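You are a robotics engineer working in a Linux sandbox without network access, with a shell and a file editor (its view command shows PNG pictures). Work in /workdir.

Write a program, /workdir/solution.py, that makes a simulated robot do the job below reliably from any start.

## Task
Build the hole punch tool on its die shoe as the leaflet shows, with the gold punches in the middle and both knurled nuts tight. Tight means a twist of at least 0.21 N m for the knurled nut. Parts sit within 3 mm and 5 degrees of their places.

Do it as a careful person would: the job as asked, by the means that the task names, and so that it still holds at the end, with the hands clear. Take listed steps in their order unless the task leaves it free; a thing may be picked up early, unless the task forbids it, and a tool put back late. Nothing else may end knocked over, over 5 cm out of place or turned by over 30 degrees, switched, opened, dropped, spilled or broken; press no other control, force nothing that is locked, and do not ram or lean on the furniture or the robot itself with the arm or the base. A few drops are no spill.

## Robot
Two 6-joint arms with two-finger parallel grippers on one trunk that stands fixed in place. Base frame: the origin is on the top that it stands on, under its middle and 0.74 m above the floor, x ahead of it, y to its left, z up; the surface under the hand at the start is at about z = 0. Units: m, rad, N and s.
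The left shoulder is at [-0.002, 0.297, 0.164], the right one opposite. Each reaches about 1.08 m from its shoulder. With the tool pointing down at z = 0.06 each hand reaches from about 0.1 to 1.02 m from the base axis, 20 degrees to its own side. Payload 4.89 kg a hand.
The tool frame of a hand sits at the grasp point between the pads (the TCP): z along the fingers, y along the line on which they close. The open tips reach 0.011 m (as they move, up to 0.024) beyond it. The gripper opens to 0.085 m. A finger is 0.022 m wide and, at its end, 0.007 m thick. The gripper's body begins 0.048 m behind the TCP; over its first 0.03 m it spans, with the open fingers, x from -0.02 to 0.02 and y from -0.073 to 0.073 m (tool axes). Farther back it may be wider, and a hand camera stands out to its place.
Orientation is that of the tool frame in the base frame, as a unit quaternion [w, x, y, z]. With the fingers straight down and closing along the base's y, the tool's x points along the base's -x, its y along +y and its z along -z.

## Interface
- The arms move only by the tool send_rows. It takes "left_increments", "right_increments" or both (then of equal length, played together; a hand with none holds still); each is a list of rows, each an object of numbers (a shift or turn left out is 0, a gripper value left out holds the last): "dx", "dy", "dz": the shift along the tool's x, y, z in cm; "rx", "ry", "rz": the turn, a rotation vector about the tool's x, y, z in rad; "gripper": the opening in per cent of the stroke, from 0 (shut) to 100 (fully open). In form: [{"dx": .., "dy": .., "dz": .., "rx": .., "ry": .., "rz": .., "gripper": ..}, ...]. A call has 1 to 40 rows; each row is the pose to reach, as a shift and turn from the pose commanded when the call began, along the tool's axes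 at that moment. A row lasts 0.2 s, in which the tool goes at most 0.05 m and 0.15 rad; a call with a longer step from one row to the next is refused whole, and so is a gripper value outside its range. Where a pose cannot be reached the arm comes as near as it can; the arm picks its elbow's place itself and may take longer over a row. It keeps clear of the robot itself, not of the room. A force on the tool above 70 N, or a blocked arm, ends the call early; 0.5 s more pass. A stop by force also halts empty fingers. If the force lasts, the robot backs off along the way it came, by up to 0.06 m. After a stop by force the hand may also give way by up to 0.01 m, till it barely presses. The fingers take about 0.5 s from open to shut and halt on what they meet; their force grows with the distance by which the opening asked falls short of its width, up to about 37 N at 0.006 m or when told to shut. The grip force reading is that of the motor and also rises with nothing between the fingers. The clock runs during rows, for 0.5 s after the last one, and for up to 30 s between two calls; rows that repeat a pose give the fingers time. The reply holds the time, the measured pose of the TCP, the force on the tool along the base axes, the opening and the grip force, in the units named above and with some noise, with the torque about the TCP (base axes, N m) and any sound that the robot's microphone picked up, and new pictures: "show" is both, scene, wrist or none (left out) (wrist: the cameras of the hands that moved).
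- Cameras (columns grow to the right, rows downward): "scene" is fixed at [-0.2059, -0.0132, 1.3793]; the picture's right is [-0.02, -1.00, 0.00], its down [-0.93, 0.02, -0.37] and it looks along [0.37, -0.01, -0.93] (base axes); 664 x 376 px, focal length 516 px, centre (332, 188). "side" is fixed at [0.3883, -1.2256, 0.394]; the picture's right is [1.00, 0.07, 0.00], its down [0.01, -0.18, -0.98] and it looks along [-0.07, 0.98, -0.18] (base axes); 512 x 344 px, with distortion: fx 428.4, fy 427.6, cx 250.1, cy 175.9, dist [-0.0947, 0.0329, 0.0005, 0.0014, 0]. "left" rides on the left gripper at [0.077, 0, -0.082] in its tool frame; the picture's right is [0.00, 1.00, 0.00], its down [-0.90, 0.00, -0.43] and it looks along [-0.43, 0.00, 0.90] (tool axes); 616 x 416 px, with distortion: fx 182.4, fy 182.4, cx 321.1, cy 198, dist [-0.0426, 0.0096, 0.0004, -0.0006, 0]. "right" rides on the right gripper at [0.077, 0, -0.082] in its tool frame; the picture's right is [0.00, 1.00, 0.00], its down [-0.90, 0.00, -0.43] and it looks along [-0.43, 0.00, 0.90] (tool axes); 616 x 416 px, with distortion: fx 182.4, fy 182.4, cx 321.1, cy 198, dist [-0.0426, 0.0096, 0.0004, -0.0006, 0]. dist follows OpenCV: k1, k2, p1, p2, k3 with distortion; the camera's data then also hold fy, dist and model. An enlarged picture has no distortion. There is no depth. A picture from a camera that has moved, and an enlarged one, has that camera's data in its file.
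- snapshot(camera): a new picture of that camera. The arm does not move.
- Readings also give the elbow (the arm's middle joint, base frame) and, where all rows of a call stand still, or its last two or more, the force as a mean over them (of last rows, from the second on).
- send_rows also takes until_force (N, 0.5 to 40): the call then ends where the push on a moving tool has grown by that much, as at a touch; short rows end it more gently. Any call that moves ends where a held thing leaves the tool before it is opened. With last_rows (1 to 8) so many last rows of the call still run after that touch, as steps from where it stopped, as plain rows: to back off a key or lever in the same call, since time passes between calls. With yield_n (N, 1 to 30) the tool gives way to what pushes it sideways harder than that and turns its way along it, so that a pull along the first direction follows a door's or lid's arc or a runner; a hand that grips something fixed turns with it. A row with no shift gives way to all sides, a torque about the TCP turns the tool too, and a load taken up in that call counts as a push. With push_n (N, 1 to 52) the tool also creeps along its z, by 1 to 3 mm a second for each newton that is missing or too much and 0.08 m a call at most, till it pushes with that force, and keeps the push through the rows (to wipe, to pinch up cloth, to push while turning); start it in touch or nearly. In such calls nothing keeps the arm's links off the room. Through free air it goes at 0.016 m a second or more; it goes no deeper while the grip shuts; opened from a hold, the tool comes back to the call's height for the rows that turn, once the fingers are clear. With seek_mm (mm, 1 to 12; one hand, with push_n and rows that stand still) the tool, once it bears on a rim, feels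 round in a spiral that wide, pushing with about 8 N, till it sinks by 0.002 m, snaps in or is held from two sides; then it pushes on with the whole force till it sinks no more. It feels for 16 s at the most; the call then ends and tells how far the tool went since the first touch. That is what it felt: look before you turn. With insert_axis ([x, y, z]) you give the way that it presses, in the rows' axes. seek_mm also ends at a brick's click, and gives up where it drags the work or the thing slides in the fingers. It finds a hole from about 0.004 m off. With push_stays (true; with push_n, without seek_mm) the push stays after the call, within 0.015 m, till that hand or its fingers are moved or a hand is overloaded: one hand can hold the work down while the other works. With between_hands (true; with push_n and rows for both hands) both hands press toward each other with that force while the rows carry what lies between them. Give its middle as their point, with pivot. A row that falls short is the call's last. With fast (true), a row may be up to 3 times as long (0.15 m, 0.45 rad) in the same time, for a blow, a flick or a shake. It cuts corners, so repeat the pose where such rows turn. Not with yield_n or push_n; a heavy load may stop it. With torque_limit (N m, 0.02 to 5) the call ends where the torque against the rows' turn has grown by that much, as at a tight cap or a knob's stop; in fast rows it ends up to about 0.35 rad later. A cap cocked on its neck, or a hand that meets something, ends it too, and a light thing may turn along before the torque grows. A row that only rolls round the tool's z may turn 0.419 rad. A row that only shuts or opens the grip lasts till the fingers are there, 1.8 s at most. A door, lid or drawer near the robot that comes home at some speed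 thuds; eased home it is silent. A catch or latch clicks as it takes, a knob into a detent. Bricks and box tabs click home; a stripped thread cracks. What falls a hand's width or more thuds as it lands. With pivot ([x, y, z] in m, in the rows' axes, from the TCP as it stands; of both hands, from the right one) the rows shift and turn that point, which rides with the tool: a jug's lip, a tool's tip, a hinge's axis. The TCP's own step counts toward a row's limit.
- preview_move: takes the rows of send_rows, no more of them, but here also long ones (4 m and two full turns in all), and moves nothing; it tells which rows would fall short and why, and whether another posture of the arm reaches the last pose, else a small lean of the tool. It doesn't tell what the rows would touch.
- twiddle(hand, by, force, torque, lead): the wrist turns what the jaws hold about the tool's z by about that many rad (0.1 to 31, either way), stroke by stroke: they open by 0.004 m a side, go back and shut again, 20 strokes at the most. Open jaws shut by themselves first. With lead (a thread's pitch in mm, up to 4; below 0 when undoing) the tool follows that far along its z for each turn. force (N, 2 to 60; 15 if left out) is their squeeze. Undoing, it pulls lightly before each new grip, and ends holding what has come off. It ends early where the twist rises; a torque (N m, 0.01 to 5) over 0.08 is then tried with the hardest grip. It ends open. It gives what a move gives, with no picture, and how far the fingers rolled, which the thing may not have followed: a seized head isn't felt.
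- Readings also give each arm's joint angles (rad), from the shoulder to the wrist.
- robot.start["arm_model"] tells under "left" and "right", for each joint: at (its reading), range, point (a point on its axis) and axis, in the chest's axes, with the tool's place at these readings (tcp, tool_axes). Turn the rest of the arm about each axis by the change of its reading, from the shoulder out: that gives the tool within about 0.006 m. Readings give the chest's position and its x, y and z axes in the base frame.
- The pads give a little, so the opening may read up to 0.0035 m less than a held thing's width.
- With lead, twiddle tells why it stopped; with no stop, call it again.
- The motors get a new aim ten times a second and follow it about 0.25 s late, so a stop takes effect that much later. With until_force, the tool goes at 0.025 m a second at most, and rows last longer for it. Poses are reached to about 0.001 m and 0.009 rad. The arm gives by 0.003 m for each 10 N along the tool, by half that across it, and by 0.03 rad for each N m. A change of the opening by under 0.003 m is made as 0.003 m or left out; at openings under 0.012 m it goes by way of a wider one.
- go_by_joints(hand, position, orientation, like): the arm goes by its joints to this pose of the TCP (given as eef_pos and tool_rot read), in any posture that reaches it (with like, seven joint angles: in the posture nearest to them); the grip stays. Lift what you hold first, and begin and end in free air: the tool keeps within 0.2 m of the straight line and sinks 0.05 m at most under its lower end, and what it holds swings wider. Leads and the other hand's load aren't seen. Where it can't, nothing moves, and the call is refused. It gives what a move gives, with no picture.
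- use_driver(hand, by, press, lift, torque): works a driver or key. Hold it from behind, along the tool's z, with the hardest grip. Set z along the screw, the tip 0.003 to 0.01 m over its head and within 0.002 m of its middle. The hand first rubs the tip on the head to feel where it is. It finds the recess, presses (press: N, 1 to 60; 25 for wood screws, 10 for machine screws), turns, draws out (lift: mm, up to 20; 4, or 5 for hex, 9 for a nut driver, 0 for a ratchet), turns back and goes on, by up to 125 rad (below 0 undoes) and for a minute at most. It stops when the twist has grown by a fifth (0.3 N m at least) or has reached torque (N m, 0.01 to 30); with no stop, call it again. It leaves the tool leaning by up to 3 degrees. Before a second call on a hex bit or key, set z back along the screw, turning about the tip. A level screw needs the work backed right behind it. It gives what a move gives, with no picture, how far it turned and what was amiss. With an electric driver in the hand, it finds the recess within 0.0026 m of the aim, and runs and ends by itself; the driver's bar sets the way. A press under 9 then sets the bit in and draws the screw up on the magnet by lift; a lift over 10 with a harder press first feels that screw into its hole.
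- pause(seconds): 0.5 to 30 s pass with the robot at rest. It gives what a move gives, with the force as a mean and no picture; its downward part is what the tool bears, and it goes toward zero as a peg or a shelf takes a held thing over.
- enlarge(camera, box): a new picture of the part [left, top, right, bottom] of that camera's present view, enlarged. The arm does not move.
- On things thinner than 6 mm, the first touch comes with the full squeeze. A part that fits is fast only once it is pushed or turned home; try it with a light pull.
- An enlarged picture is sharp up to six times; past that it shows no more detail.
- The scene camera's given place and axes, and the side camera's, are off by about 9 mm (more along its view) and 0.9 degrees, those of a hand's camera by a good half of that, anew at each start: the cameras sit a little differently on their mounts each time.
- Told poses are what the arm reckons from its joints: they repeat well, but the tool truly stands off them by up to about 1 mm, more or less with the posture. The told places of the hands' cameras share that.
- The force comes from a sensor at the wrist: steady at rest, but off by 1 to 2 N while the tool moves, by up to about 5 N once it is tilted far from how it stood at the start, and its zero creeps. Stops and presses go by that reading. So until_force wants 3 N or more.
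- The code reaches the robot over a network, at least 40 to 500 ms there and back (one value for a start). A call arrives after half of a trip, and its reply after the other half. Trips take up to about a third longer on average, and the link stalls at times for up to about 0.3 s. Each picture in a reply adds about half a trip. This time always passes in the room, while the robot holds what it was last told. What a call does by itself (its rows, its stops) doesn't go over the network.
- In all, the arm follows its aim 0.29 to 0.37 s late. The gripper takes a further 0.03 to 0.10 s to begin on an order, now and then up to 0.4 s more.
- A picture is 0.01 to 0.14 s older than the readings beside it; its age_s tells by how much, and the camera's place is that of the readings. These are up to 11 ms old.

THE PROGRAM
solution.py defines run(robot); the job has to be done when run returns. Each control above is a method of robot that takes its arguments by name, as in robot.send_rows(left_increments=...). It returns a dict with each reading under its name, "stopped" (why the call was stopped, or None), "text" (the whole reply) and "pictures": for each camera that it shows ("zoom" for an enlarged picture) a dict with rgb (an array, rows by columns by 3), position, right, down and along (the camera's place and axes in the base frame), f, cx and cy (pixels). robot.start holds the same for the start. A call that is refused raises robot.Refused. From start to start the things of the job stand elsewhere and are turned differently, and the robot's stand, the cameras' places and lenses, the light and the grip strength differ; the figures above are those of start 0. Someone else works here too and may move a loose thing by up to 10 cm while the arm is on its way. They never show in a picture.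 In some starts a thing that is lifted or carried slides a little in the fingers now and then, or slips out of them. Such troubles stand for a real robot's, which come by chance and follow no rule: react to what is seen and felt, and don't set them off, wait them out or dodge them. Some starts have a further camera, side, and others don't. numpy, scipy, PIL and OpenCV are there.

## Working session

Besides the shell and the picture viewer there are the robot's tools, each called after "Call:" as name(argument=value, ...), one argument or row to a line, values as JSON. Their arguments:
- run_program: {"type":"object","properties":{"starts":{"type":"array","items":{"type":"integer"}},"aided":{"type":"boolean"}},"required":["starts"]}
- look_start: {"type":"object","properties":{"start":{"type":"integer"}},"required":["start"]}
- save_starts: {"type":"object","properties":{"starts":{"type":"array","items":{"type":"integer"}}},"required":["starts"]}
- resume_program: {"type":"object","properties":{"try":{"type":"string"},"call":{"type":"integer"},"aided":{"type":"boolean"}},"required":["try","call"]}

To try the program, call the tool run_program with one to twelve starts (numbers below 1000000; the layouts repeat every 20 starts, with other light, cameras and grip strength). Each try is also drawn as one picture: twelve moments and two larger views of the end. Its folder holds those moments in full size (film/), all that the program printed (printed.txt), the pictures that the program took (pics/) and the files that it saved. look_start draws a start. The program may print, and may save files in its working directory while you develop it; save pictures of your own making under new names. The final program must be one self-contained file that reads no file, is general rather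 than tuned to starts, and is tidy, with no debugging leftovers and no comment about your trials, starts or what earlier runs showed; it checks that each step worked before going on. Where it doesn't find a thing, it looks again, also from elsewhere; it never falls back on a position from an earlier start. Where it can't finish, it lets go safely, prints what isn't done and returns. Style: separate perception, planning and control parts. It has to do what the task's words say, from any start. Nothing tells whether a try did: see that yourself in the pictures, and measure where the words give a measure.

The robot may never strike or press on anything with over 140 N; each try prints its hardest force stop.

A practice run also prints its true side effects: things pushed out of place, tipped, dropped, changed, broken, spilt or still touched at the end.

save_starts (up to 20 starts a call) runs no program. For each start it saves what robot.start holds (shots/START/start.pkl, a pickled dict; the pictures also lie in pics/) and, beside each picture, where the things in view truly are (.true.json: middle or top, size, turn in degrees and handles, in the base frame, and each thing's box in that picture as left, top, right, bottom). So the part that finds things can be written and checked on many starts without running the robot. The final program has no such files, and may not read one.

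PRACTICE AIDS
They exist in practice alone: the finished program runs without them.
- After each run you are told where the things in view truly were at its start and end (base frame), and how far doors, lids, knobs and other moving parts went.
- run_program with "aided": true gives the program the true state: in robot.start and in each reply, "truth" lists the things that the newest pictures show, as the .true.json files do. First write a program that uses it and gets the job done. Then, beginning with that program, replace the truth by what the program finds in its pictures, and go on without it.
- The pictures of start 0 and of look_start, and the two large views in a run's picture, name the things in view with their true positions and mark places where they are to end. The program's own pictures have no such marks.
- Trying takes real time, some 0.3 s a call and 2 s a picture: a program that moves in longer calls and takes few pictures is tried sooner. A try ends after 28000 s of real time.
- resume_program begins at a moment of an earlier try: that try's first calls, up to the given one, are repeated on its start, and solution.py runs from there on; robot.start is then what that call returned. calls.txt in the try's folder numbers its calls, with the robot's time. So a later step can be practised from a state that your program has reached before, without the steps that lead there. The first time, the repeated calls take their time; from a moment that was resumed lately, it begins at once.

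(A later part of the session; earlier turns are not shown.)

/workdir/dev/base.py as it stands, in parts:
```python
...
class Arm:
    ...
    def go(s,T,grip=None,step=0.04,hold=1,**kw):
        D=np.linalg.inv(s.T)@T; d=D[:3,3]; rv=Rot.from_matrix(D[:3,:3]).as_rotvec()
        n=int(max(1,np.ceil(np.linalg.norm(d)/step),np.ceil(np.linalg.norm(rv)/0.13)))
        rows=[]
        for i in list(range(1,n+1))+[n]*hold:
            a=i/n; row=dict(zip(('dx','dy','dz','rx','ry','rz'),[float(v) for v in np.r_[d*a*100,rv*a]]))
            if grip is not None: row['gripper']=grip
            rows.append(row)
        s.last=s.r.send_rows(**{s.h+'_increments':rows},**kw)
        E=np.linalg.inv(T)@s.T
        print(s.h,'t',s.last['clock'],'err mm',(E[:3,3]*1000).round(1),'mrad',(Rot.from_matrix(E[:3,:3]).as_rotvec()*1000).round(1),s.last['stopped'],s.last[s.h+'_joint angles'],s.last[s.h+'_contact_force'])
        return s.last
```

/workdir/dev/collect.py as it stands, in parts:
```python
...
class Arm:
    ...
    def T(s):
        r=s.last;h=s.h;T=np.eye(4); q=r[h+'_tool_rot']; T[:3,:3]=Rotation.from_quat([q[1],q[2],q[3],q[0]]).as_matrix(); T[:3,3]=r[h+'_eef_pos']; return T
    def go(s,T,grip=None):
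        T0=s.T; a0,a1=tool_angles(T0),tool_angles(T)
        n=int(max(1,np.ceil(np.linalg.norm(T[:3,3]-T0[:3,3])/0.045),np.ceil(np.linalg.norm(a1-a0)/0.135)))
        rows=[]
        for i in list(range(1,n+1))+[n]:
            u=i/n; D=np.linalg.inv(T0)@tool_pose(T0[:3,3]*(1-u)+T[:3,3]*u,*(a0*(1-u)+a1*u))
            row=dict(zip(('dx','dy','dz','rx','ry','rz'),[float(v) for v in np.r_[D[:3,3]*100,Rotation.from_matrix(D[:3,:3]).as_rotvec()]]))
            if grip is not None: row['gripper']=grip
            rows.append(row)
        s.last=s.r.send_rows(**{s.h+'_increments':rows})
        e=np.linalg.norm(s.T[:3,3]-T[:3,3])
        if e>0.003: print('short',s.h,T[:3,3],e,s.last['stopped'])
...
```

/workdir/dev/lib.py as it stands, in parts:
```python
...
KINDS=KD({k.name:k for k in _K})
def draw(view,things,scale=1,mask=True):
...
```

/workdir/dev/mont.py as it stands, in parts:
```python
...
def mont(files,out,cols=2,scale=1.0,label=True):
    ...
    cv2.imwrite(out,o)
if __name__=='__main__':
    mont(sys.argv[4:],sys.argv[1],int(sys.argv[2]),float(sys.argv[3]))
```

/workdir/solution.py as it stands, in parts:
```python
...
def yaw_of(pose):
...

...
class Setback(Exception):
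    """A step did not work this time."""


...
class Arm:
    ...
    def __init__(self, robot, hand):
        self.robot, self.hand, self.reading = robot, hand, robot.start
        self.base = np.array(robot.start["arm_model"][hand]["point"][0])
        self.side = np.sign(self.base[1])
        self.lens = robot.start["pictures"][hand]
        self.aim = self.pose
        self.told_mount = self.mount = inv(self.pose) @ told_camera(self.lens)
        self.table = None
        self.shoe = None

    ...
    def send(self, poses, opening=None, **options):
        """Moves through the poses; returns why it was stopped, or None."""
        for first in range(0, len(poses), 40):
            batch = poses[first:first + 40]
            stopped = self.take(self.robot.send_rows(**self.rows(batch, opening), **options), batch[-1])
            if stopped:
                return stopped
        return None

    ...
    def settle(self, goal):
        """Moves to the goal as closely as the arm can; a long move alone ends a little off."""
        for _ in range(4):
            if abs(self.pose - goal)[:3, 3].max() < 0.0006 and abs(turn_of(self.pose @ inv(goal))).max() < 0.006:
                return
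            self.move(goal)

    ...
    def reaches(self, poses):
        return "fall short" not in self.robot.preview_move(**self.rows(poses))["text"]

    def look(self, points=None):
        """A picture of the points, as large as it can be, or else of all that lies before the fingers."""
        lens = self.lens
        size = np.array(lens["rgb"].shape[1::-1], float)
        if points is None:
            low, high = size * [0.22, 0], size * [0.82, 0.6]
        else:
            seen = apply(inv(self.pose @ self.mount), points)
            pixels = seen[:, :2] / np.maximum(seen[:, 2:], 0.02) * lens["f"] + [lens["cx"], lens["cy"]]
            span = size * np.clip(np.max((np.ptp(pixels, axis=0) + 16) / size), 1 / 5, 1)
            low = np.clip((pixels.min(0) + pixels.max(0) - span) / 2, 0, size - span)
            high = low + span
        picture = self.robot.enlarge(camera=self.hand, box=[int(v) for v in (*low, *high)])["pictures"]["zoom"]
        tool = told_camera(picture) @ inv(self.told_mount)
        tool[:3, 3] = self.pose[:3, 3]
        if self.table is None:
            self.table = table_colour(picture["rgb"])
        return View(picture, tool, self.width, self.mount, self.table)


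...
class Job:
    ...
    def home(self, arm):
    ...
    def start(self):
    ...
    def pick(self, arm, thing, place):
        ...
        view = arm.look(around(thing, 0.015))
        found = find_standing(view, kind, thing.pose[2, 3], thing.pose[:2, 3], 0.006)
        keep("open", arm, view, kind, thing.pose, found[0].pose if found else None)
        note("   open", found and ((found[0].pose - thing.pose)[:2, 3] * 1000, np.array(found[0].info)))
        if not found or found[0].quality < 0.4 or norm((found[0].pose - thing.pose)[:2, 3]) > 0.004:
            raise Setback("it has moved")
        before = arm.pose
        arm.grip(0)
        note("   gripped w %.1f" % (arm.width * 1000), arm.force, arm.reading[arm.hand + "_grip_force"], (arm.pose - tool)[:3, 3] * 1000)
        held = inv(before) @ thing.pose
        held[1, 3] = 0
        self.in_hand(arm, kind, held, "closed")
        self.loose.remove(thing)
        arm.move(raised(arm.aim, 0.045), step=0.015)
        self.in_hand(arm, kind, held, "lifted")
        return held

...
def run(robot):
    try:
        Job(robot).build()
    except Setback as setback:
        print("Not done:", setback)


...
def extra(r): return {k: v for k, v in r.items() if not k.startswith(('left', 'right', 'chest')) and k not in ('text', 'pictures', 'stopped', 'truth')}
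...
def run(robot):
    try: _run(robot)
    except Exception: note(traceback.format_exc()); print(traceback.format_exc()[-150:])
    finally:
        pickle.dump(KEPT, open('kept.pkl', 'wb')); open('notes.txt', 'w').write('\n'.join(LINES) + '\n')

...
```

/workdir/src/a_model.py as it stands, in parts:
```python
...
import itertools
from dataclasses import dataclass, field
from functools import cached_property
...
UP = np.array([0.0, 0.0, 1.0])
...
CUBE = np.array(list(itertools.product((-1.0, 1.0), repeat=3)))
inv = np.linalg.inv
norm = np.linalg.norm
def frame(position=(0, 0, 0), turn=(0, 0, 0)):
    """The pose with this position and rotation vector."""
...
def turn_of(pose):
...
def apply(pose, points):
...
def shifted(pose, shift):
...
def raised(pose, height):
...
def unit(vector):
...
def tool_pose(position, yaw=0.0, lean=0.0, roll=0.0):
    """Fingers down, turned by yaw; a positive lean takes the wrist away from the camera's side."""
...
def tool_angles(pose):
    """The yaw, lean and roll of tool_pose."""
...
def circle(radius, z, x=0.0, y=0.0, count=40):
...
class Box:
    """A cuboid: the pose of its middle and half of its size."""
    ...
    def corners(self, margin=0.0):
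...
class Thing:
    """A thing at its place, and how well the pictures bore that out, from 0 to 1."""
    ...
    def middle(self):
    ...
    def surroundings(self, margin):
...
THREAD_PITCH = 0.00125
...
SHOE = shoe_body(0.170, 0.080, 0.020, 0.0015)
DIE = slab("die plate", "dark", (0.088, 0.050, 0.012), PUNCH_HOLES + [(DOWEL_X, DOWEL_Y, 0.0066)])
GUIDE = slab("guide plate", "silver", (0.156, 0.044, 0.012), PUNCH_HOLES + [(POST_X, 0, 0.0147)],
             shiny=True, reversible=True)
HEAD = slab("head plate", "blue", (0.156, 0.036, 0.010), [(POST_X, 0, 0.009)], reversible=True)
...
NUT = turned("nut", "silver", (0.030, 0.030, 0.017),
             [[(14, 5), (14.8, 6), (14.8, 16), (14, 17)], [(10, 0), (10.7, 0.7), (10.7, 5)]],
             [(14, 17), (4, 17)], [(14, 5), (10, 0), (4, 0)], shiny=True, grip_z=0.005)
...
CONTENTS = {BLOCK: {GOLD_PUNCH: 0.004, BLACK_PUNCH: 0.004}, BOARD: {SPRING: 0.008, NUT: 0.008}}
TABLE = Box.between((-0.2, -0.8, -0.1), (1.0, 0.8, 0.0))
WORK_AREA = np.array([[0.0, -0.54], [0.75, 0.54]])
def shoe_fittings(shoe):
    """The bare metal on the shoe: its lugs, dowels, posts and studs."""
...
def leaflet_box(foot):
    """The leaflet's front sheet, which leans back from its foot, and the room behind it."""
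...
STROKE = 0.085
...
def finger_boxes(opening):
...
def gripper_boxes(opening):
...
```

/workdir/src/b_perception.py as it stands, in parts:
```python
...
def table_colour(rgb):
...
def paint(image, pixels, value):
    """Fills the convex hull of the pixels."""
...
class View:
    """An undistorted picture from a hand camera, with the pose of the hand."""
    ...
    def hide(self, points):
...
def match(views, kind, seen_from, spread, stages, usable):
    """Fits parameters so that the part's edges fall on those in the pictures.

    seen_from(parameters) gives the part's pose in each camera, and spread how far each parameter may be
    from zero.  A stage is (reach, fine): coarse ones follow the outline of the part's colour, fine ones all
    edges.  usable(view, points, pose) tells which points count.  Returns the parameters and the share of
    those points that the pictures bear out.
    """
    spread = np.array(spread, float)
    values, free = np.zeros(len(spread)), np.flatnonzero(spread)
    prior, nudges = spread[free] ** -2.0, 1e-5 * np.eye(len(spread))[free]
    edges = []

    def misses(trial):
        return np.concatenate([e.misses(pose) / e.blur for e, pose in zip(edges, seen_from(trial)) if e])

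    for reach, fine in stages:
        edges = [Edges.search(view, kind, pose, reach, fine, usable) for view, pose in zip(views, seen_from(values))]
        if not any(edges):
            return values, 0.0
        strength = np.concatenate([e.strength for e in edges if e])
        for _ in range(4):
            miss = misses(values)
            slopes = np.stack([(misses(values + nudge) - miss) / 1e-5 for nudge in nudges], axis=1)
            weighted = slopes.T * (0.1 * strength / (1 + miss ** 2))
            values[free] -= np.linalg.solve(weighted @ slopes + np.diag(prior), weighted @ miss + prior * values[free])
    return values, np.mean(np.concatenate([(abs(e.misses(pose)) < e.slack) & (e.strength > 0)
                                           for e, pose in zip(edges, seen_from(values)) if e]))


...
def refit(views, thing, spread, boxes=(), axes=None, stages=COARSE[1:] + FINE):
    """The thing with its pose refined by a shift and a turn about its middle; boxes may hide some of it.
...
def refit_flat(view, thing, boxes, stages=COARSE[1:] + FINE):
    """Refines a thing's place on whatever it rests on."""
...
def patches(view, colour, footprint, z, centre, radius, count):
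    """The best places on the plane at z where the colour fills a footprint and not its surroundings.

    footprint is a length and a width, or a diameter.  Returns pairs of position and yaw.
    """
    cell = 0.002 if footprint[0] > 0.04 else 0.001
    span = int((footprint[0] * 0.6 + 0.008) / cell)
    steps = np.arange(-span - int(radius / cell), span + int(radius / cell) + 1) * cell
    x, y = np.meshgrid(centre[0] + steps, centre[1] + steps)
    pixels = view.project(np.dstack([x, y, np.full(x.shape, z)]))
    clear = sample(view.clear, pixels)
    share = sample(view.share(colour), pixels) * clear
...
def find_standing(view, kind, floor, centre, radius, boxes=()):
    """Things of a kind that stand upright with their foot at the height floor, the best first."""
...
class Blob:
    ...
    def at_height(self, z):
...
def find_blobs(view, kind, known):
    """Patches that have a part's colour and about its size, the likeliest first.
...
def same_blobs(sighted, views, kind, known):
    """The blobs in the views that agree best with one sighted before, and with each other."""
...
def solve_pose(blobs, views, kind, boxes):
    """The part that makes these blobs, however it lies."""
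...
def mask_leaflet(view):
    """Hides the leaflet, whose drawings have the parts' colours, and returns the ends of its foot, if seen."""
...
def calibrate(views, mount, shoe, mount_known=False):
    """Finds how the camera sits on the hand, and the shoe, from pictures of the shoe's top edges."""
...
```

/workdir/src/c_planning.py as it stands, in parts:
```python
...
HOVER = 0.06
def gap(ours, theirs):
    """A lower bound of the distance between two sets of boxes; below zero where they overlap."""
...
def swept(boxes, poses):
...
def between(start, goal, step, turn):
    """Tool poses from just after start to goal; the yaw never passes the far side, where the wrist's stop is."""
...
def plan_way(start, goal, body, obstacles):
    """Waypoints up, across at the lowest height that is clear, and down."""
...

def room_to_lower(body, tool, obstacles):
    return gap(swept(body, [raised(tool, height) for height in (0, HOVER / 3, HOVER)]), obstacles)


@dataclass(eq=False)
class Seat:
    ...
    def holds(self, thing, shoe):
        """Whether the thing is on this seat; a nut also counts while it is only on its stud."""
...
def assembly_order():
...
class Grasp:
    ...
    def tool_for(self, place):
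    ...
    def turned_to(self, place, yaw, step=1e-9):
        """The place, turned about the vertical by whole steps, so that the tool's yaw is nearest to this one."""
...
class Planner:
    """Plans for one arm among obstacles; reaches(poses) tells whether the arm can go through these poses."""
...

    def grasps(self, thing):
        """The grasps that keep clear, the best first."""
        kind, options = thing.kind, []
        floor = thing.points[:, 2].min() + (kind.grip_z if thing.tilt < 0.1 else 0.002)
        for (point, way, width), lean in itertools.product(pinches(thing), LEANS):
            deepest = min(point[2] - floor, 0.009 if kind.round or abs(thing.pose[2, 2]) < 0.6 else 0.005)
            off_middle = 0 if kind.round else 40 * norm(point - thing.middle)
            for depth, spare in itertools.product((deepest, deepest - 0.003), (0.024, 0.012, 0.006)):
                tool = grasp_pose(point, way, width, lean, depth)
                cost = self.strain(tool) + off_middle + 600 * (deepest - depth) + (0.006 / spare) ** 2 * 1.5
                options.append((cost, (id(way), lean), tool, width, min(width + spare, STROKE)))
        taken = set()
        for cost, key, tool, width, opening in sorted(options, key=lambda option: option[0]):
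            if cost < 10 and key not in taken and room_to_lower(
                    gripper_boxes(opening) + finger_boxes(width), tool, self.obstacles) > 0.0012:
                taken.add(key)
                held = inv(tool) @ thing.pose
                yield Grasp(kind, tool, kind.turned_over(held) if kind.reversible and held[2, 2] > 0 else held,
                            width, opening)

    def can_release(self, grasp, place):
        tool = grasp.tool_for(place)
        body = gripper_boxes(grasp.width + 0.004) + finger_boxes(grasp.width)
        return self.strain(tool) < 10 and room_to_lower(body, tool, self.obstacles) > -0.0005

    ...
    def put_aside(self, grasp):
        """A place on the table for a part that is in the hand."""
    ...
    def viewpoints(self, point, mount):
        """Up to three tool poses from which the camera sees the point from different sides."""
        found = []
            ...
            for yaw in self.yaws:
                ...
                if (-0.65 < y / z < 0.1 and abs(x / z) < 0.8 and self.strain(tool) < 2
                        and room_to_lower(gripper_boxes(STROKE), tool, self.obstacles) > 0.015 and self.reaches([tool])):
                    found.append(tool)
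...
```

```bash
cd /workdir && python3 - <<'E'
s=open('/workdir/src/c_planning.py').read()
s=s.replace('''def room_to_lower(body, tool, obstacles):
    return gap(swept(body, [raised(tool, height) for height in (0, HOVER / 3, HOVER)]), obstacles)


''','')
s=s.replace('''    def grasps(self, thing):''','''    def room(self, body, tool):
        """The room round the body, which rides with the tool, and round the wrist, on the way down to a pose."""
        wrist = apply(tool, (0, 0, -0.242))
        sideways = unit(np.cross(UP, wrist - self.base))
        joint = wrist + 0.1 * unit(np.cross(tool[:3, 2], -sideways))
        boxes = swept(body, [raised(tool, height) for height in (0, HOVER / 3, HOVER)])
        boxes += [Box(frame(joint + sideways * self.side * out), np.full(3, 0.045)) for out in (0, 0.06, 0.127)]
        return gap(boxes, self.obstacles)

    def grasps(self, thing):''')
s=s.replace('''            if cost < 10 and key not in taken and room_to_lower(
                    gripper_boxes(opening) + finger_boxes(width), tool, self.obstacles) > 0.0012:
''','''            if cost < 10 and key not in taken and self.room(gripper_boxes(opening) + finger_boxes(width), tool) > 0.0012:
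''')
s=s.replace("room_to_lower(body, tool, self.obstacles) > -0.0005","self.room(body, tool) > -0.0005")
s=s.replace("room_to_lower(gripper_boxes(STROKE), tool, self.obstacles) > 0.015","self.room(gripper_boxes(STROKE), tool) > 0.015")
open('/workdir/src/c_planning.py','w').write(s)
E
python3 -c "
import numpy as np
z=np.array([0,0,-1.]); s=np.cross([0,0,1],[1,0,0]); print(s,np.cross(z,-s))"
cat > src/d_control.py <<'E'
# =============================================================================
# Control
# =============================================================================

GOOD_FIT = 0.5
STEPS_PER_SEAT = 12
NUT_TORQUES = (0.30, 0.26, 0.235)


class Setback(Exception):
    """A step did not work this time."""


class DeadEnd(Exception):
    """The job can't be finished."""


def told_pose(reading, hand):
    w, x, y, z = reading[hand + "_tool_rot"]
    return frame(reading[hand + "_eef_pos"], Rotation.from_quat([x, y, z, w]).as_rotvec())


def told_camera(picture):
    axes = np.c_[picture["right"], picture["down"], picture["along"]]
    return frame(picture["position"], Rotation.from_matrix(axes).as_rotvec())


class Arm:
    """One arm with its gripper and camera.  Each arm measures the shoe itself, as its readings are a little off."""

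    def __init__(self, robot, hand):
        self.robot, self.hand, self.reading = robot, hand, robot.start
        self.base = np.array(robot.start["arm_model"][hand]["point"][0])
        self.side = np.sign(self.base[1])
        self.home = tool_pose((0.33, self.side * 0.26, 0.34))
        self.lens = robot.start["pictures"][hand]
        self.aim = self.pose
        self.told_mount = self.mount = inv(self.pose) @ told_camera(self.lens)
        self.table = self.shoe = self.grasp = None

    @property
    def pose(self):
        return told_pose(self.reading, self.hand)

    @property
    def width(self):
        return self.reading[self.hand + "_width"]

    @property
    def force(self):
        return np.array(self.reading[self.hand + "_contact_force"])

    @property
    def body(self):
        """The boxes of the gripper and of what it holds, in the tool's frame."""
        return gripper_boxes(self.width) + (Thing(self.grasp.kind, self.grasp.held).boxes if self.grasp else [])

    def rows(self, poses, opening=None):
        rows = []
        for pose in poses:
            step = inv(self.aim) @ pose
            row = dict(zip(("dx", "dy", "dz", "rx", "ry", "rz"), np.r_[step[:3, 3] * 100, turn_of(step)].tolist()))
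            if opening is not None:
                row["gripper"] = float(np.clip(100 * opening / STROKE, 0, 100))
            rows.append(row)
        return {self.hand + "_increments": rows}

    def take(self, reading, aim=None):
        """Keeps a reply and the commanded pose, which is never far from that of a free arm; returns the stop."""
        self.reading = reading
        self.aim = pose = self.pose
        if aim is not None and not reading["stopped"]:
            self.aim = frame(turn=np.clip(turn_of(aim @ inv(pose)), -0.007, 0.007)) @ pose
            self.aim[:3, 3] = pose[:3, 3] + np.clip(aim[:3, 3] - pose[:3, 3], -0.0006, 0.0006)
        if self.grasp and self.width < self.grasp.width - 0.007:
            self.grasp = None
            raise Setback("it slipped out of the fingers")
        return reading["stopped"]

    def send(self, poses, opening=None, **options):
        """Moves through the poses; returns why it was stopped, or None."""
        for first in range(0, len(poses), 40):
            batch = poses[first:first + 40]
            stopped = self.take(self.robot.send_rows(**self.rows(batch, opening), **options), batch[-1])
            if stopped:
                return stopped
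        return None

    def move(self, *waypoints, opening=None, step=0.035):
        poses = [self.aim]
        for waypoint in waypoints:
            poses += between(poses[-1], waypoint, step, 0.13)
        if self.send(poses[1:] + poses[-1:], opening) or norm(self.pose[:3, 3] - poses[-1][:3, 3]) > 0.004:
            raise Setback(f"the {self.hand} arm did not get to where it was sent")

    def rise(self, height, step=0.02):
        self.move(raised(self.aim, height), step=step)

    def settle(self, goal):
        """Moves to the goal as closely as the arm can; a long move alone ends a little off."""
        for _ in range(4):
            if abs(self.pose - goal)[:3, 3].max() < 0.0006 and abs(turn_of(self.pose @ inv(goal))).max() < 0.006:
                return
            self.move(goal, step=0.01)

    def feel(self, goal, force, step=0.002):
        """Moves slowly till the push has grown by force; returns whether it touched."""
        return bool(self.send(between(self.aim, goal, step, 0.03), until_force=force))

    def seek(self):
        """Feels round for the hole under the held part and lets the part sink in."""
        down = self.aim[:3, :3].T @ -UP
        self.take(self.robot.send_rows(**self.rows([self.aim] * 3), push_n=8, seek_mm=4, insert_axis=down.tolist()))

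    def twist(self, depth, torque):
        """Screws the nut between the fingers down by about this depth; returns whether the torque was reached."""
        self.grasp = None
        angle = float(np.clip(2 * np.pi * depth / THREAD_PITCH, 4, 31))
        stopped = self.take(self.robot.twiddle(hand=self.hand, by=angle, torque=torque, lead=THREAD_PITCH * 1000))
        return "torque asked" in (stopped or "")

    def grip(self, opening):
        self.grasp = None
        self.send([self.aim] * 3, opening)

    def reaches(self, goals):
        """Whether the arm can come down to each of these poses in turn."""
        poses = [self.aim]
        for goal in goals:
            high = max(poses[-1][2, 3], goal[2, 3] + HOVER)
            poses += between(at_height(poses[-1], high), at_height(goal, high), 0.3, 0.8) + [goal]
        try:
            return "fall short" not in self.robot.preview_move(**self.rows(poses[1:]))["text"]
        except self.robot.Refused:
            return False

    def look(self, points=None):
        """A picture of the points, as large as it can be, or else of all that lies before the fingers."""
        lens = self.lens
        size = np.array(lens["rgb"].shape[1::-1], float)
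        if points is None:
            low, high = size * [0.22, 0], size * [0.82, 0.6]
        else:
            seen = apply(inv(self.pose @ self.mount), points)
            pixels = seen[:, :2] / np.maximum(seen[:, 2:], 0.02) * lens["f"] + [lens["cx"], lens["cy"]]
            span = size * np.clip(np.max((np.ptp(pixels, axis=0) + 16) / size), 1 / 5, 1)
            low = np.clip((pixels.min(0) + pixels.max(0) - span) / 2, 0, size - span)
            high = low + span
        picture = self.robot.enlarge(camera=self.hand, box=[int(v) for v in (*low, *high)])["pictures"]["zoom"]
        tool = told_camera(picture) @ inv(self.told_mount)
        tool[:3, 3] = self.pose[:3, 3]
        if self.table is None:
            self.table = table_colour(picture["rgb"])
        return View(picture, tool, self.width, self.mount, self.table)


class Bench:
    """What is known of the table: the loose things, the seats that are filled, and the leaflet."""

    def __init__(self):
        self.open, self.filled, self.loose, self.leaflet = assembly_order(), [], [], []

    def fill(self, seat):
        self.open.remove(seat)
        self.filled.append(seat)

    def missing(self, kind):
        """How many things of this kind have yet to be found."""
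        needed = 1 if kind in CONTENTS else sum(seat.kind is kind for seat in self.open)
        return needed - sum(thing.kind is kind for thing in self.loose)

    def known(self, arm, but=None):
        """The colour and the box of each piece on the table."""
        if arm.shoe is None:
            return [("silver", box) for box in self.leaflet]
        things = [Thing(SHOE, arm.shoe)] + [seat.thing(arm.shoe) for seat in self.filled] + self.loose
        return ([(thing.kind.colour, box) for thing in things if thing is not but for box in thing.boxes]
                + [("silver", box) for box in shoe_fittings(arm.shoe) + self.leaflet])

    def boxes(self, arm, but=None):
        return [box for _, box in self.known(arm, but)]


class Job:
    """Takes the parts to their seats in order, and looks for them again after any setback."""

    def __init__(self, robot):
        self.arms = [Arm(robot, "left"), Arm(robot, "right")]
        self.arm = self.arms[0]
        self.bench = Bench()
        self.torques = list(NUT_TORQUES)

    # ---- getting about

    def planner(self, arm, but=None):
        return Planner(arm.base, self.bench.boxes(arm, but), arm.reaches)

    def travel(self, goal, opening=None):
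        arm = self.arm
        body = arm.body + ([] if opening is None else gripper_boxes(opening))
        arm.move(*plan_way(arm.aim, goal, body, self.bench.boxes(arm) + [TABLE]), opening=opening)

    def park(self):
        if norm(self.arm.pose - self.arm.home) > 0.03:
            self.travel(self.arm.home)

    def use(self, arm):
        """Makes this the working arm; the other one waits out of the way."""
        if arm is not self.arm:
            self.park()
            self.arm = arm
        return arm

    def arms_for(self, point):
        return sorted(self.arms, key=lambda arm: -arm.side * point[1])

    # ---- finding things

    def overlook(self, tool):
        """A wide picture of the table, without the leaflet and the feet of the arms."""
        self.travel(tool, STROKE)
        view = self.arm.look()
        for box in self.bench.leaflet:
            view.hide(box.corners())
        for arm in self.arms:
            view.hide(np.vstack([circle(0.085, z, *arm.base[:2]) for z in (0, 0.12)]))
        return view

    def lookouts(self, arm):
        """Tool poses from which the arm's camera overlooks the table, its own side first."""
        yield arm.home
        for x, y, z, yaw in ((0.33, 0.12, 0.32, 90), (0.46, 0.34, 0.36, 0), (0.24, 0.10, 0.34, -70), (0.44, 0.36, 0.36, 110)):
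            tool = tool_pose((x, arm.side * y, z), -arm.side * np.radians(yaw))
            if arm.reaches([tool]):
                yield tool

    def measure_shoe(self, arm):
        """Finds the shoe and, from pictures of it, how the camera sits on the hand."""
        for lookout in self.lookouts(arm):
            for shoe in find_standing(self.overlook(lookout), SHOE, 0, WORK_AREA.mean(axis=0), 0.36)[:1]:
                views = []
                for yaw, aside, height in ((0, 0, 0.30), (1, 0.06, 0.32), (1, 0.06, 0.225), (0, 0, 0.225), (-1, -0.06, 0.225)):
                    tool = tool_pose(turned_to := (0, 0, 0), -arm.side * yaw * np.pi / 2)
                    eye = shoe.pose[:3, 3] + [0, arm.side * aside, height]
                    self.travel(shifted(tool, eye - (tool @ arm.mount)[:3, 3]))
                    views.append(arm.look(shoe.surroundings(0.012)))
                mount, pose, support = calibrate(views, arm.told_mount, shoe.pose)
                if support > 0.7:
                    arm.mount, arm.shoe = mount, pose
                    self.travel(tool_pose(pose[:3, 3] + UP * 0.13, -arm.side * np.pi / 2))
                    arm.shoe = calibrate([arm.look(shoe.surroundings(0.005))], mount, pose, mount_known=True)[1]
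                    return
        raise DeadEnd("the die shoe was not found")

    def take_stock(self, doubtful=None):
        """Finds what stands on the working arm's side as it was laid out.

        A part of the doubtful kind may have fallen, so it counts only where it was seen before.
        """
        arm, bench = self.arm, self.bench
        view = self.overlook(arm.home)
        before, bench.loose = bench.loose, [thing for thing in bench.loose if arm.side * thing.middle[1] < 0]

        def adopt(things):
            for thing in things:
                seen = [old for old in before if old.kind is thing.kind and norm(old.middle - thing.middle) < 0.004]
                if (thing.quality > GOOD_FIT and bench.missing(thing.kind) > 0 and arm.side * thing.middle[1] > -0.03
                        and not set(seen) & set(bench.loose) and (seen or thing.kind is not doubtful)):
                    bench.loose.append(thing)

        for kind in (*CONTENTS, DIE, GUIDE, HEAD):
            if bench.missing(kind) > 0:
                adopt(find_standing(view, kind, 0, (0.33, arm.side * 0.22), 0.34, bench.boxes(arm)))
        for holder in [thing for thing in bench.loose if thing.kind in CONTENTS and thing not in before]:
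            close = arm.look(holder.surroundings(0.02))
            for kind, floor in CONTENTS[holder.kind].items():
                adopt(find_standing(close, kind, floor, holder.middle, 0.07, bench.boxes(arm)))

    def examine(self, blob, kind):
        """Looks at a blob from several sides; returns the part that it is, or None."""
        arm = self.use(self.arms_for(blob.at_height(0.02))[0])
        room = np.vstack([blob.at_height(z) + CUBE * (0.01 + max(kind.size) / 2) for z in (0.01, 0.07)])
        views = []
        for tool in self.planner(arm).viewpoints(blob.at_height(0.02), arm.mount):
            self.travel(tool, STROKE)
            views.append(arm.look(room))
        blobs = same_blobs(blob, views, kind, self.bench.known(arm))
        thing = solve_pose(blobs, views, kind, self.bench.boxes(arm)) if blobs else None
        return thing if thing and thing.quality > 0.4 else None

    def search(self, view, kind):
        """Examines the blobs in a wide picture till no part of this kind is missing."""
        for blob in find_blobs(view, kind, self.bench.known(self.arm))[:3]:
            if self.bench.missing(kind) > 0:
                thing = self.examine(blob, kind)
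                if thing and all(norm(thing.middle - other.middle) > 0.008 for other in self.bench.loose if other.kind is kind):
                    self.bench.loose.append(thing)

    def find_missing(self, needed):
        """Looks for the parts that aren't where they were laid out; for the kind needed now, from all round."""
        bench, arms = self.bench, self.arms_for(self.arm.base)
        for lookouts in itertools.zip_longest(*map(self.lookouts, arms)):
            for arm, lookout in zip(arms, lookouts):
                kinds = [kind for kind in dict.fromkeys(seat.kind for seat in bench.open) if bench.missing(kind) > 0
                         and (kind is needed or lookout is arm.home)]
                if kinds and lookout is not None:
                    self.use(arm)
                    view = self.overlook(lookout)
                    for kind in kinds:
                        self.search(view, kind)
            if bench.missing(needed) <= 0:
                return

    # ---- handling a part

    def confirm(self, thing):
        """Refines the place of a thing from a close picture; returns how far off it was."""
        arm = self.arm
        seen = refit_flat(arm.look(thing.surroundings(0.015)), thing, self.bench.boxes(arm, thing))
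        if seen.quality < 0.35:
            raise Setback("it is not where it was")
        change, off = seen.pose @ inv(thing.pose), norm(seen.middle - thing.middle)
        thing.pose = seen.pose
        return change, off

    def pick(self, thing, grasp):
        """Grips a part and lifts it; the part is looked at again till the last moment."""
        arm = self.arm
        self.travel(raised(grasp.tool, HOVER), grasp.opening)
        change, off = self.confirm(thing)
        if off > 0.005:
            raise Setback("it has been moved")
        tool = change @ grasp.tool
        arm.settle(raised(tool, HOVER))
        if arm.feel(tool, 6, 0.005):
            raise Setback("the fingers met something")
        if self.confirm(thing)[1] > 0.003:
            raise Setback("it has been moved")
        arm.grip(0)
        if abs(arm.width - grasp.width + 0.001) > 0.003:
            arm.grip(grasp.opening)
            raise Setback("the fingers did not close on it")
        self.bench.loose.remove(thing)
        arm.grasp = grasp
        arm.rise(0.045, step=0.015)
        self.check_grasp()

    def check_grasp(self):
        """Measures how the part sits in the fingers, where it may have slid."""
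        arm, grasp = self.arm, self.arm.grasp
        view = arm.look(Thing(grasp.kind, arm.pose @ grasp.held).surroundings(0.008))
        thing = Thing(grasp.kind, view.tool @ grasp.held)
        if grasp.kind.round:
            seen = refit([view], thing, [0, 0, 0.005, 0, 0, 0], self.bench.boxes(arm))
        else:
            seen = refit([view], thing, [0.005, 0.001, 0.005, 0.01, 0.1, 0.01], self.bench.boxes(arm), view.tool)
        if seen.quality > 0.4:
            grasp.held = inv(view.tool) @ seen.pose

    def bring(self, place, height):
        """Carries the held part to this height over a place."""
        arm = self.arm
        self.travel(raised(arm.grasp.tool_for(place), height + 0.006))
        self.check_grasp()
        arm.settle(raised(arm.grasp.tool_for(place), height))

    def let_go(self):
        arm = self.arm
        arm.grip(arm.width + min(0.012, arm.grasp.opening - arm.grasp.width) if arm.grasp else arm.width)
        arm.rise(HOVER)

    def set_aside(self, place):
        """Sets the held part down on the table."""
        arm, kind = self.arm, self.arm.grasp.kind
        self.bring(place, 0.012)
        arm.feel(raised(arm.grasp.tool_for(place), -0.006), 4)
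        self.let_go()
        return Thing(kind, place)

    def insert(self, place, depth):
        """Lowers the held part into its place, of which it first meets the guide this much higher."""
        arm, kind = self.arm, self.arm.grasp.kind
        final, before = arm.grasp.tool_for(place), np.inf
        for _ in range(6):
            arm.feel(at_height(arm.aim, final[2, 3] - 0.004), 6 if kind.round else 10)
            left, sideways = arm.pose[2, 3] - final[2, 3], arm.force * [1, 1, 0]
            entered, progress = left < depth - 0.004, left < before - 0.0005
            if left < 0.0015 or (entered and not progress):
                return
            if progress and norm(sideways) > 1.5:
                arm.move(shifted(arm.aim, unit(sideways) * 0.0007))
            elif not entered and (kind.round or not progress):
                arm.seek()
                if arm.pose[2, 3] - final[2, 3] < 0.0015:
                    return
            before = left
        raise Setback("it does not go in")

    def tighten(self, final):
        """Screws down the nut between the fingers; final is the tool's pose when the nut is home."""
        arm = self.arm
        for _ in range(8):
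            left = arm.pose[2, 3] - final[2, 3]
            if left < -0.002:
                break
            if arm.twist(left + 0.001, self.torques[0]) and arm.pose[2, 3] - final[2, 3] < 0.003:
                return
        self.torques = self.torques[1:] or self.torques
        raise Setback("it did not come tight")

    def verify(self, seat):
        """Checks in a picture that the part is on its seat."""
        arm, thing = self.arm, seat.thing(self.arm.shoe)
        seen = refit([arm.look(thing.surroundings(0.015))], thing, [0.0002, 0.0002, 0.005, 0, 0, 0], self.bench.boxes(arm))
        if seen.quality < 0.4 or abs(seen.middle[2] - thing.middle[2]) > 0.0035:
            raise Setback("it is not seen on its seat")
        self.bench.fill(seat)

    def mount(self, place, seat):
        """Brings the held part onto its seat."""
        arm, depth = self.arm, seat.entry - place[2, 3]
        self.bring(place, depth + 0.005)
        if seat.kind is NUT:
            final = arm.grasp.tool_for(place)
            if not arm.feel(raised(final, 0.002), 6):
                raise Setback("it did not meet the stud")
            self.tighten(final)
        else:
            self.insert(place, depth)
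        self.let_go()
        self.verify(seat)

    def retighten(self, thing, seat):
        """Goes on with a nut that is on its stud already."""
        arm = self.arm
        grasp = next((g for g in self.planner(arm, thing).grasps(thing) if g.tilt < 0.02 and arm.reaches([g.tool])), None)
        if grasp is None:
            raise Setback("the fingers can't get at it")
        final = grasp.turned_to(seat.thing(arm.shoe).pose, tool_angles(grasp.tool)[0]) @ inv(grasp.held)
        self.travel(at_height(final, grasp.tool[2, 3] + HOVER), grasp.opening)
        arm.settle(at_height(final, grasp.tool[2, 3] + HOVER))
        if arm.feel(at_height(final, grasp.tool[2, 3]), 6, 0.005):
            raise Setback("the fingers met something")
        self.bench.loose.remove(thing)
        self.tighten(final)
        self.let_go()
        self.verify(seat)

    # ---- the job

    def advance(self, seat):
        """Takes one step toward filling a seat, with the part that was found last."""
        bench, kind = self.bench, seat.kind
        if bench.missing(kind) > 0:
            self.find_missing(kind)
        things = [thing for thing in reversed(bench.loose) if thing.kind is kind]
        if not things:
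            raise DeadEnd(f"the {seat.label} was not found")
        for thing, other in itertools.product(things, bench.open):
            if other.kind is kind and other.holds(thing, self.arm.shoe):
                if kind is NUT:
                    return self.retighten(thing, other)
                bench.loose.remove(thing)
                return bench.fill(other)
        for thing in things:
            for arm in self.arms_for(thing.middle):
                move = self.planner(self.use(arm), thing).move(thing, seat, arm.shoe)
                if move:
                    self.pick(thing, move.grasp)
                    if move.seat:
                        return self.mount(move.place, seat)
                    aside = self.set_aside(move.place)
                    return bench.loose.append(aside) if aside.tilt < 0.1 else None
        raise Setback("the fingers can't get at it")

    def free_hand(self):
        """Puts down what the working arm holds and takes the hand up."""
        arm = self.arm
        if arm.grasp:
            arm.feel(raised(arm.aim, 0.05), 15, 0.005)
            place = self.planner(arm).put_aside(arm.grasp)
            if place is not None:
                self.set_aside(place)
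                return
            arm.feel(at_height(arm.aim, 0), 4, 0.005)
        self.let_go()

    def recover(self, kind):
        for _ in range(3):
            try:
                self.free_hand()
                self.take_stock(kind)
                return
            except Setback as setback:
                print(f"While recovering: {setback}")

    def prepare(self):
        for arm in self.arms:
            arm.move(at_height(arm.aim, max(arm.aim[2, 3], arm.home[2, 3])), arm.home, opening=STROKE)
            foot = find_leaflet(arm.look())
            if foot is not None:
                self.bench.leaflet.append(leaflet_box(foot))
        for arm in self.arms:
            self.measure_shoe(self.use(arm))
            self.take_stock()

    def build(self):
        self.prepare()
        steps = Counter()
        while self.bench.open:
            seat = self.bench.open[0]
            steps[seat] += 1
            if steps[seat] > STEPS_PER_SEAT:
                raise DeadEnd(f"the {seat.label} could not be fitted")
            try:
                self.advance(seat)
            except Setback as setback:
                print(f"The {seat.label}: {setback}")
                self.recover(seat.kind)

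    def finish(self):
        if self.arm.grasp:
            self.free_hand()
        self.park()


def run(robot):
    job = Job(robot)
    for part in (job.build, job.finish):
        try:
            part()
        except (Setback, DeadEnd, robot.Refused) as reason:
            print(f"Stopped: {reason}")
    if job.bench.open:
        print("Not done:", ", ".join(seat.label for seat in job.bench.open))
    else:
        print("The hole punch tool is built and both nuts are tight.")
E
sed -i 's/tool_pose(turned_to := (0, 0, 0), /tool_pose((0, 0, 0), /' src/d_control.py
sed -i 's/^from dataclasses import dataclass, field/from collections import Counter\nfrom dataclasses import dataclass, field/' src/a_model.py
grep -n "def mask_leaflet" -A18 src/b_perception.py
```

```text
[0 1 0] [-1. -0. -0.]
425:def mask_leaflet(view):
426-    """Hides the leaflet, whose drawings have the parts' colours, and returns the ends of its foot, if seen."""
427-    rows, columns = np.indices(view.clear.shape)
428-    ground = view.on_plane(np.c_[columns.ravel(), rows.ravel()], 0.0).reshape(*rows.shape, 3)
429-    paper = (view.share("silver") > 0.5) & (abs(ground[..., 1]) < 0.52) & (view.clear > 0)
430-    paper = cv2.morphologyEx(paper.astype(np.uint8), cv2.MORPH_CLOSE, np.ones((3, 3)))
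431-    shapes = cv2.findContours(paper, cv2.RETR_EXTERNAL, cv2.CHAIN_APPROX_SIMPLE)[0]
432-    hulls = [cv2.convexHull(shape)[:, 0] for shape in shapes]
433-    hulls = [hull for hull in hulls if len(hull) > 2 and hull[:, 1].max() > rows.max() - 6]
434-    if not hulls:
435-        return None
436-    paint(view.clear, np.vstack([max(hulls, key=cv2.contourArea) + step for step in 2 * CUBE[::2, :2]]), 0)
437-    hull = cv2.approxPolyDP(max(hulls, key=cv2.contourArea), 2, True)[:, 0]
438-    corners = view.on_plane(hull.astype(float), 0.0)
439-    sides = [(a, b) for a, b in zip(corners, np.roll(corners, -1, axis=0)) if b[1] - a[1] > 1.3 * abs(b[0] - a[0])]
440-    return max(sides, key=lambda side: side[1][1] - side[0][1], default=None)
441-
442-
443-def shoe_top_edges(view, points, pose):
```

```bash
cd /workdir && python3 - <<'E'
s=open('/workdir/src/b_perception.py').read()
s=s.replace('''def mask_leaflet(view):
    """Hides the leaflet, whose drawings have the parts' colours, and returns the ends of its foot, if seen."""''','''def find_leaflet(view):
    """The box of the leaflet, which stands at the far edge of the picture, or None."""''')
s=s.replace("    paint(view.clear, np.vstack([max(hulls, key=cv2.contourArea) + step for step in 2 * CUBE[::2, :2]]), 0)\n","")
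s=s.replace("    return max(sides, key=lambda side: side[1][1] - side[0][1], default=None)","    return leaflet_box(max(sides, key=lambda side: side[1][1] - side[0][1])) if sides else None")
open('/workdir/src/b_perception.py','w').write(s)
s=open('/workdir/src/d_control.py').read()
s=s.replace("self.open, self.filled, self.loose, self.leaflet = assembly_order(), [], [], []","self.open, self.filled, self.loose = assembly_order(), [], []\n        self.leaflet = {}")
s=s.replace('''        if arm.shoe is None:
            return [("silver", box) for box in self.leaflet]
        things''','''        paper = [("silver", box) for box in self.leaflet.values() if box]
        if arm.shoe is None:
            return paper
        things''')
s=s.replace('''shoe_fittings(arm.shoe) + self.leaflet])''','''shoe_fittings(arm.shoe)] + paper)''')
s=s.replace('''        for box in self.bench.leaflet:
            view.hide(box.corners())
''','''        if tool is self.arm.home and not self.bench.loose_on(self.arm):
            self.bench.leaflet[self.arm] = find_leaflet(view)
        for box in filter(None, self.bench.leaflet.values()):
            view.hide(box.corners(0.002))
''')
s=s.replace("if tool is self.arm.home and not self.bench.loose_on(self.arm):","if tool is self.arm.home and not self.begun:")
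s=s.replace("        self.torques = list(NUT_TORQUES)\n","        self.torques = list(NUT_TORQUES)\n        self.begun = False\n")
s=s.replace('''            foot = find_leaflet(arm.look())
            if foot is not None:
                self.bench.leaflet.append(leaflet_box(foot))
''','''            self.bench.leaflet[arm] = find_leaflet(arm.look())
''')
s=s.replace('''            self.take_stock()

''','''            self.take_stock()
        self.begun = True

''')
open('/workdir/src/d_control.py','w').write(s)
E
cat > dev/debug.py <<'E'


# ---- development only
import pickle, traceback, time as _time
np.set_printoptions(suppress=True, linewidth=200, precision=1)
KEPT, LINES, CTX, JOB = [], [], [], []
INJECT = {}
def note(*a): LINES.append(' '.join(('%.2f' % x if isinstance(x, float) else str(x)) for x in a))
def brief(t): return 'None' if t is None else f'{t.kind.name} {t.middle * 1000} tilt {np.degrees(t.tilt):.0f} yaw {np.degrees(yaw_of(t.pose)):.0f} q {t.quality:.2f}'
def wrap(owner, name, after=None, before=None):
    inner = owner[name] if isinstance(owner, dict) else getattr(owner, name)
    def outer(*a, **k):
        if before: before(*a, **k)
        CTX.append(name)
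        try: r = inner(*a, **k)
        finally: CTX.pop()
        if after: after(r, *a, **k)
        return r
    if isinstance(owner, dict): owner[name] = outer
    else: setattr(owner, name, outer)
def _look(view, arm, points=None):
    view.index = len(KEPT)
    KEPT.append(dict(tag=CTX[-1] if CTX else '', hand=arm.hand, rgb=cv2.imencode('.jpg', view.rgb.astype(np.uint8), [1, 97, cv2.IMWRITE_JPEG_SAMPLING_FACTOR, cv2.IMWRITE_JPEG_SAMPLING_FACTOR_444])[1], f=view.focal, cx=view.centre[0], cy=view.centre[1], tool=view.tool,
                     opening=arm.width, mount=arm.mount, table=arm.table, shoe=arm.shoe, kind=None, poses=[], line=len(LINES),
                     known=[(c, b.pose, b.half) for c, b in JOB[0].bench.known(arm)]))
def _refit(r, views, thing, spread, *a, **k):
    if 'solve_pose' in CTX: return
    if 'find_standing' in CTX:
        KEPT[views[0].index].setdefault('things', []).append((r.kind.name, r.pose, r.quality)); return
    KEPT[views[0].index].update(kind=r.kind.name, poses=[thing.pose, r.pose])
    note('    #%d' % views[0].index, CTX[-1], 'shift', (r.middle - thing.middle) * 1000, 'turn', turn_of(r.pose @ inv(thing.pose)) * 1000, 'q', float(r.quality))
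def _solve(r, blobs, views, kind, boxes):
    for v in views: KEPT[v.index].update(kind=kind.name, poses=[r.pose])
    note('    #%d' % views[0].index, 'solved', len(blobs), 'of', len(views), brief(r))
def _take(arm, r, aim=None):
    if r['stopped'] or r.get('heard'):
        text = str(r['stopped']); text = text[text.find('):') + 2:] if '):' in text else text
        note('      stop', CTX[-1] if CTX else '', text[:48], '|', r.get('heard', ''), np.array(r[arm.hand + '_eef_pos']) * 1000, np.array(r[arm.hand + '_contact_force']), 'w %.1f' % (r[arm.hand + '_width'] * 1000))
def _move(m, planner, thing, *a):
    if m is None: return note('  NO MOVE', brief(thing))
    g = m.grasp
    note('  move', brief(thing), '| grasp', np.degrees(tool_angles(g.tool)), 'w %.0f/%.0f' % (g.width * 1000, g.opening * 1000), '| to', 'seat' if m.seat else 'table', Thing(g.kind, m.place).middle * 1000, np.degrees(tool_angles(g.tool_for(m.place))))
G = globals()
wrap(Job, '__init__', lambda r, job, robot: JOB.append(job))
wrap(Arm, 'look', _look)
wrap(Arm, 'take', before=_take)
wrap(Arm, 'twist', lambda r, arm, d, t: note('    twist %.1f' % (d * 1000), t, r, 'rolled', arm.reading.get('fingers rolled'), arm.pose[:3, 3] * 1000))
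wrap(Arm, 'seek', lambda r, arm: note('    seek', arm.pose[:3, 3] * 1000))
wrap(Arm, 'grip', lambda r, arm, o: o == 0 and note('    gripped %.1f' % (arm.width * 1000), arm.force, arm.reading[arm.hand + '_grip_force']))
wrap(Arm, 'feel', lambda r, arm, *a: arm.grasp and JOB[0].place is not None and note('    left', (arm.pose - arm.grasp.tool_for(JOB[0].place))[:3, 3] * 1000, r))
Job.place = None
wrap(Job, 'bring', before=lambda job, place, h: setattr(job, 'place', place))
wrap(G, 'refit', _refit); wrap(G, 'find_standing'); wrap(G, 'solve_pose', _solve)
wrap(G, 'calibrate', lambda r, *a, **k: note('shoe', r[1][:2, 3] * 1000, float(np.degrees(yaw_of(r[1]))), float(r[2])))
wrap(G, 'find_blobs', lambda r, v, kind, known: CTX[-1] == 'search' and note('    #%d' % v.index, 'blobs', kind.name, [(b.at_height(0.01)[:2] * 1000).round().tolist() for b in r]))
wrap(Planner, 'move', _move)
for n in ('confirm', 'check_grasp', 'verify', 'examine', 'overlook', 'search', 'measure_shoe', 'insert'): wrap(Job, n)
wrap(Job, 'take_stock', lambda r, job, *a: [note('  stock', brief(t)) for t in job.bench.loose if t.middle[1] * job.arm.side > -0.03])
wrap(Job, 'advance', before=lambda job, seat: note(seat.label, float(max(a.reading['clock'] for a in job.arms)), 'cpu', _time.process_time()))
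_print = print
def print(*a): note('PRINT', *a); _print(*a)
_run = run
def run(robot):
    try: _run(robot)
    except Exception: note(traceback.format_exc()); _print(traceback.format_exc()[-150:])
    finally:
        pickle.dump(KEPT, open('kept.pkl', 'wb')); open('notes.txt', 'w').write('\n'.join(LINES) + '\n')
E
cat > build.sh <<'E'
#!/bin/bash
# ./build.sh final | ./build.sh [extra dev files]
cd /workdir
if [ "$1" = final ]; then cat src/*.py > solution.py; else cat src/*.py dev/debug.py "$@" > solution.py; fi
python3 -m py_compile solution.py && wc -l solution.py
E
cat > dev/show.py <<'E'
from lib import *
def load(run):
    run=glob.glob(f'/workdir/runs/{run}')[0] if not run.startswith('/') else run
    K=pickle.load(open(run+'/kept.pkl','rb'))
    for e in K:
        if e['rgb'].ndim<3: e['rgb']=cv2.imdecode(e['rgb'],1)
    return K
def view_of(e): return View(dict(rgb=e['rgb'],f=e['f'],cx=e['cx'],cy=e['cy']),e['tool'],e['opening'],e['mount'],e['table'])
def known_of(e): return [(c,Box(p,h)) for c,p,h in e['known']]
def picture(e,i='',edges=True):
    v=view_of(e); ps=[p for p in e['poses'] if p is not None][-1:]
    things=[Thing(KINDS[e['kind']],p) for p in ps] if e['kind'] else []
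    things+=[Thing(KINDS[k],p) for k,p,q in e.get('things',[]) if q>0.4]
    im=draw(v,things if edges else [],mask=edges)
    cv2.putText(im,f"{i} {e['tag']} {e['hand']}",(5,20),0,0.6,(0,255,255),2); return im
if __name__=='__main__':
    K=load(sys.argv[1]); sel=sys.argv[2] if len(sys.argv)>2 else ':'
    if sel=='list': print([(i,e['tag'],(e['kind'] or '')[-9:]) for i,e in enumerate(K)]); sys.exit()
    idx=[]
    for s in sel.split(','):
        if ':' in s: a,b=s.split(':'); idx+=list(range(len(K)))[int(a or 0):int(b) if b else None]
        elif s.lstrip('-').isdigit(): idx.append(int(s))
        else: idx+=[i for i,e in enumerate(K) if e['tag']==s]
    n=len(idx); cols=2 if n<=4 else 3 if n<=9 else 4
    mont([picture(K[i],i,len(sys.argv)<4) for i in idx],'/workdir/pics/m.png',cols,{2:0.9,3:0.7,4:0.55}[cols])
E
./build.sh
```

```text
1612 solution.py
```

Call:
run_program(
  starts=[2,5],
)

```text
start 2: the program ran to its end; ended at 748 s after 271 calls; force stops 0; side effects: none; picture: runs/020_start2/film.png
truly, at the start (base frame, m): black die plate middle [0.22, 0.132, 0.006], turned -83.0 degrees; silver guide plate middle [0.309, 0.267, 0.006], turned -85.0 degrees; blue head plate middle [0.419, 0.209, 0.005], turned -103.0 degrees; thin black punch middle [0.458, -0.206, 0.024], turned -56.0 degrees; thick gold punch middle [0.498, -0.266, 0.024], turned -56.0 degrees; thick gold punch middle [0.438, -0.176, 0.024], turned -56.0 degrees; thin black punch middle [0.478, -0.236, 0.024], turned -56.0 degrees; red die spring middle [0.202, -0.102, 0.023], turned -123.0 degrees; red die spring middle [0.163, -0.163, 0.023], turned -123.0 degrees; knurled nut middle [0.157, -0.073, 0.017], turned -123.0 degrees; knurled nut middle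 [0.118, -0.133, 0.017], turned -123.0 degrees; leaflet middle [0.594, 0.091, 0.133], turned -93.0 degrees; punch block middle [0.468, -0.221, 0.015], turned -56.0 degrees
truly, at the end (base frame, m): black die plate middle [0.33, 0.02, 0.026], turned -90.0 degrees; silver guide plate middle [0.33, 0.019, 0.056], turned -90.0 degrees; blue head plate middle [0.33, 0.02, 0.082], turned -90.0 degrees; thin black punch middle [0.33, -0.009, 0.056], turned -56.0 degrees; thick gold punch middle [0.33, 0.029, 0.056], turned -56.0 degrees; thick gold punch middle [0.33, 0.01, 0.056], turned -56.0 degrees; thin black punch middle [0.33, 0.048, 0.056], turned -56.0 degrees; red die spring middle [0.331, -0.042, 0.035], turned -122.0 degrees; red die spring middle [0.33, 0.082, 0.035], turned -122.0 degrees; knurled nut middle [0.33, -0.042, 0.095], turned -145.0 degrees; knurled nut middle [0.33, 0.082, 0.095], turned -143.0 degrees; punch block middle [0.468, -0.221, 0.015], turned -56.0 degrees; leaflet middle [0.594, 0.091, 0.133], turned -93.0 degrees; parts board middle [0.161, -0.118, 0.011], turned -123.0 degrees
The guide plate: the fingers met something
The hole punch tool is built and both nuts are tight.

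start 5: the program ran to its end; ended at 842 s after 280 calls; force stops 0; side effects: none; picture: runs/020_start5/film.png
truly, at the start (base frame, m): black die plate middle [0.215, 0.218, 0.006], turned -70.0 degrees; silver guide plate middle [0.3, 0.28, 0.006], turned -83.0 degrees; blue head plate middle [0.406, 0.301, 0.005], turned -66.0 degrees; thin black punch middle [0.309, -0.179, 0.024], turned -86.0 degrees; thick gold punch middle [0.315, -0.25, 0.024], turned -86.0 degrees; thick gold punch middle [0.306, -0.143, 0.024], turned -86.0 degrees; thin black punch middle [0.312, -0.214, 0.024], turned -86.0 degrees; red die spring middle [0.16, -0.075, 0.023], turned -64.0 degrees; red die spring middle [0.192, -0.14, 0.023], turned -64.0 degrees; knurled nut middle [0.112, -0.1, 0.017], turned -64.0 degrees; knurled nut middle [0.144, -0.164, 0.017], turned -64.0 degrees; leaflet middle [0.572, -0.029, 0.133], turned -84.0 degrees; punch block middle [0.311, -0.196, 0.015], turned -86.0 degrees
truly, at the end (base frame, m): black die plate middle [0.33, 0.02, 0.026], turned -90.0 degrees; silver guide plate middle [0.33, 0.02, 0.056], turned -90.0 degrees; blue head plate middle [0.33, 0.02, 0.082], turned -90.0 degrees; thin black punch middle [0.33, 0.049, 0.056], turned -85.0 degrees; thick gold punch middle [0.33, 0.01, 0.056], turned -85.0 degrees; thick gold punch middle [0.33, 0.029, 0.056], turned -85.0 degrees; thin black punch middle [0.33, -0.009, 0.056], turned -85.0 degrees; red die spring middle [0.33, -0.043, 0.035], turned -68.0 degrees; red die spring middle [0.329, 0.083, 0.035], turned -67.0 degrees; knurled nut middle [0.33, -0.042, 0.095], turned -91.0 degrees; knurled nut middle [0.33, 0.082, 0.095], turned -83.0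 degrees; punch block middle [0.31, -0.196, 0.015], turned -86.0 degrees; parts board middle [0.153, -0.119, 0.011], turned -63.0 degrees; leaflet middle [0.572, -0.029, 0.133], turned -84.0 degrees
The head plate: it slipped out of the fingers
The hole punch tool is built and both nuts are tight.
```

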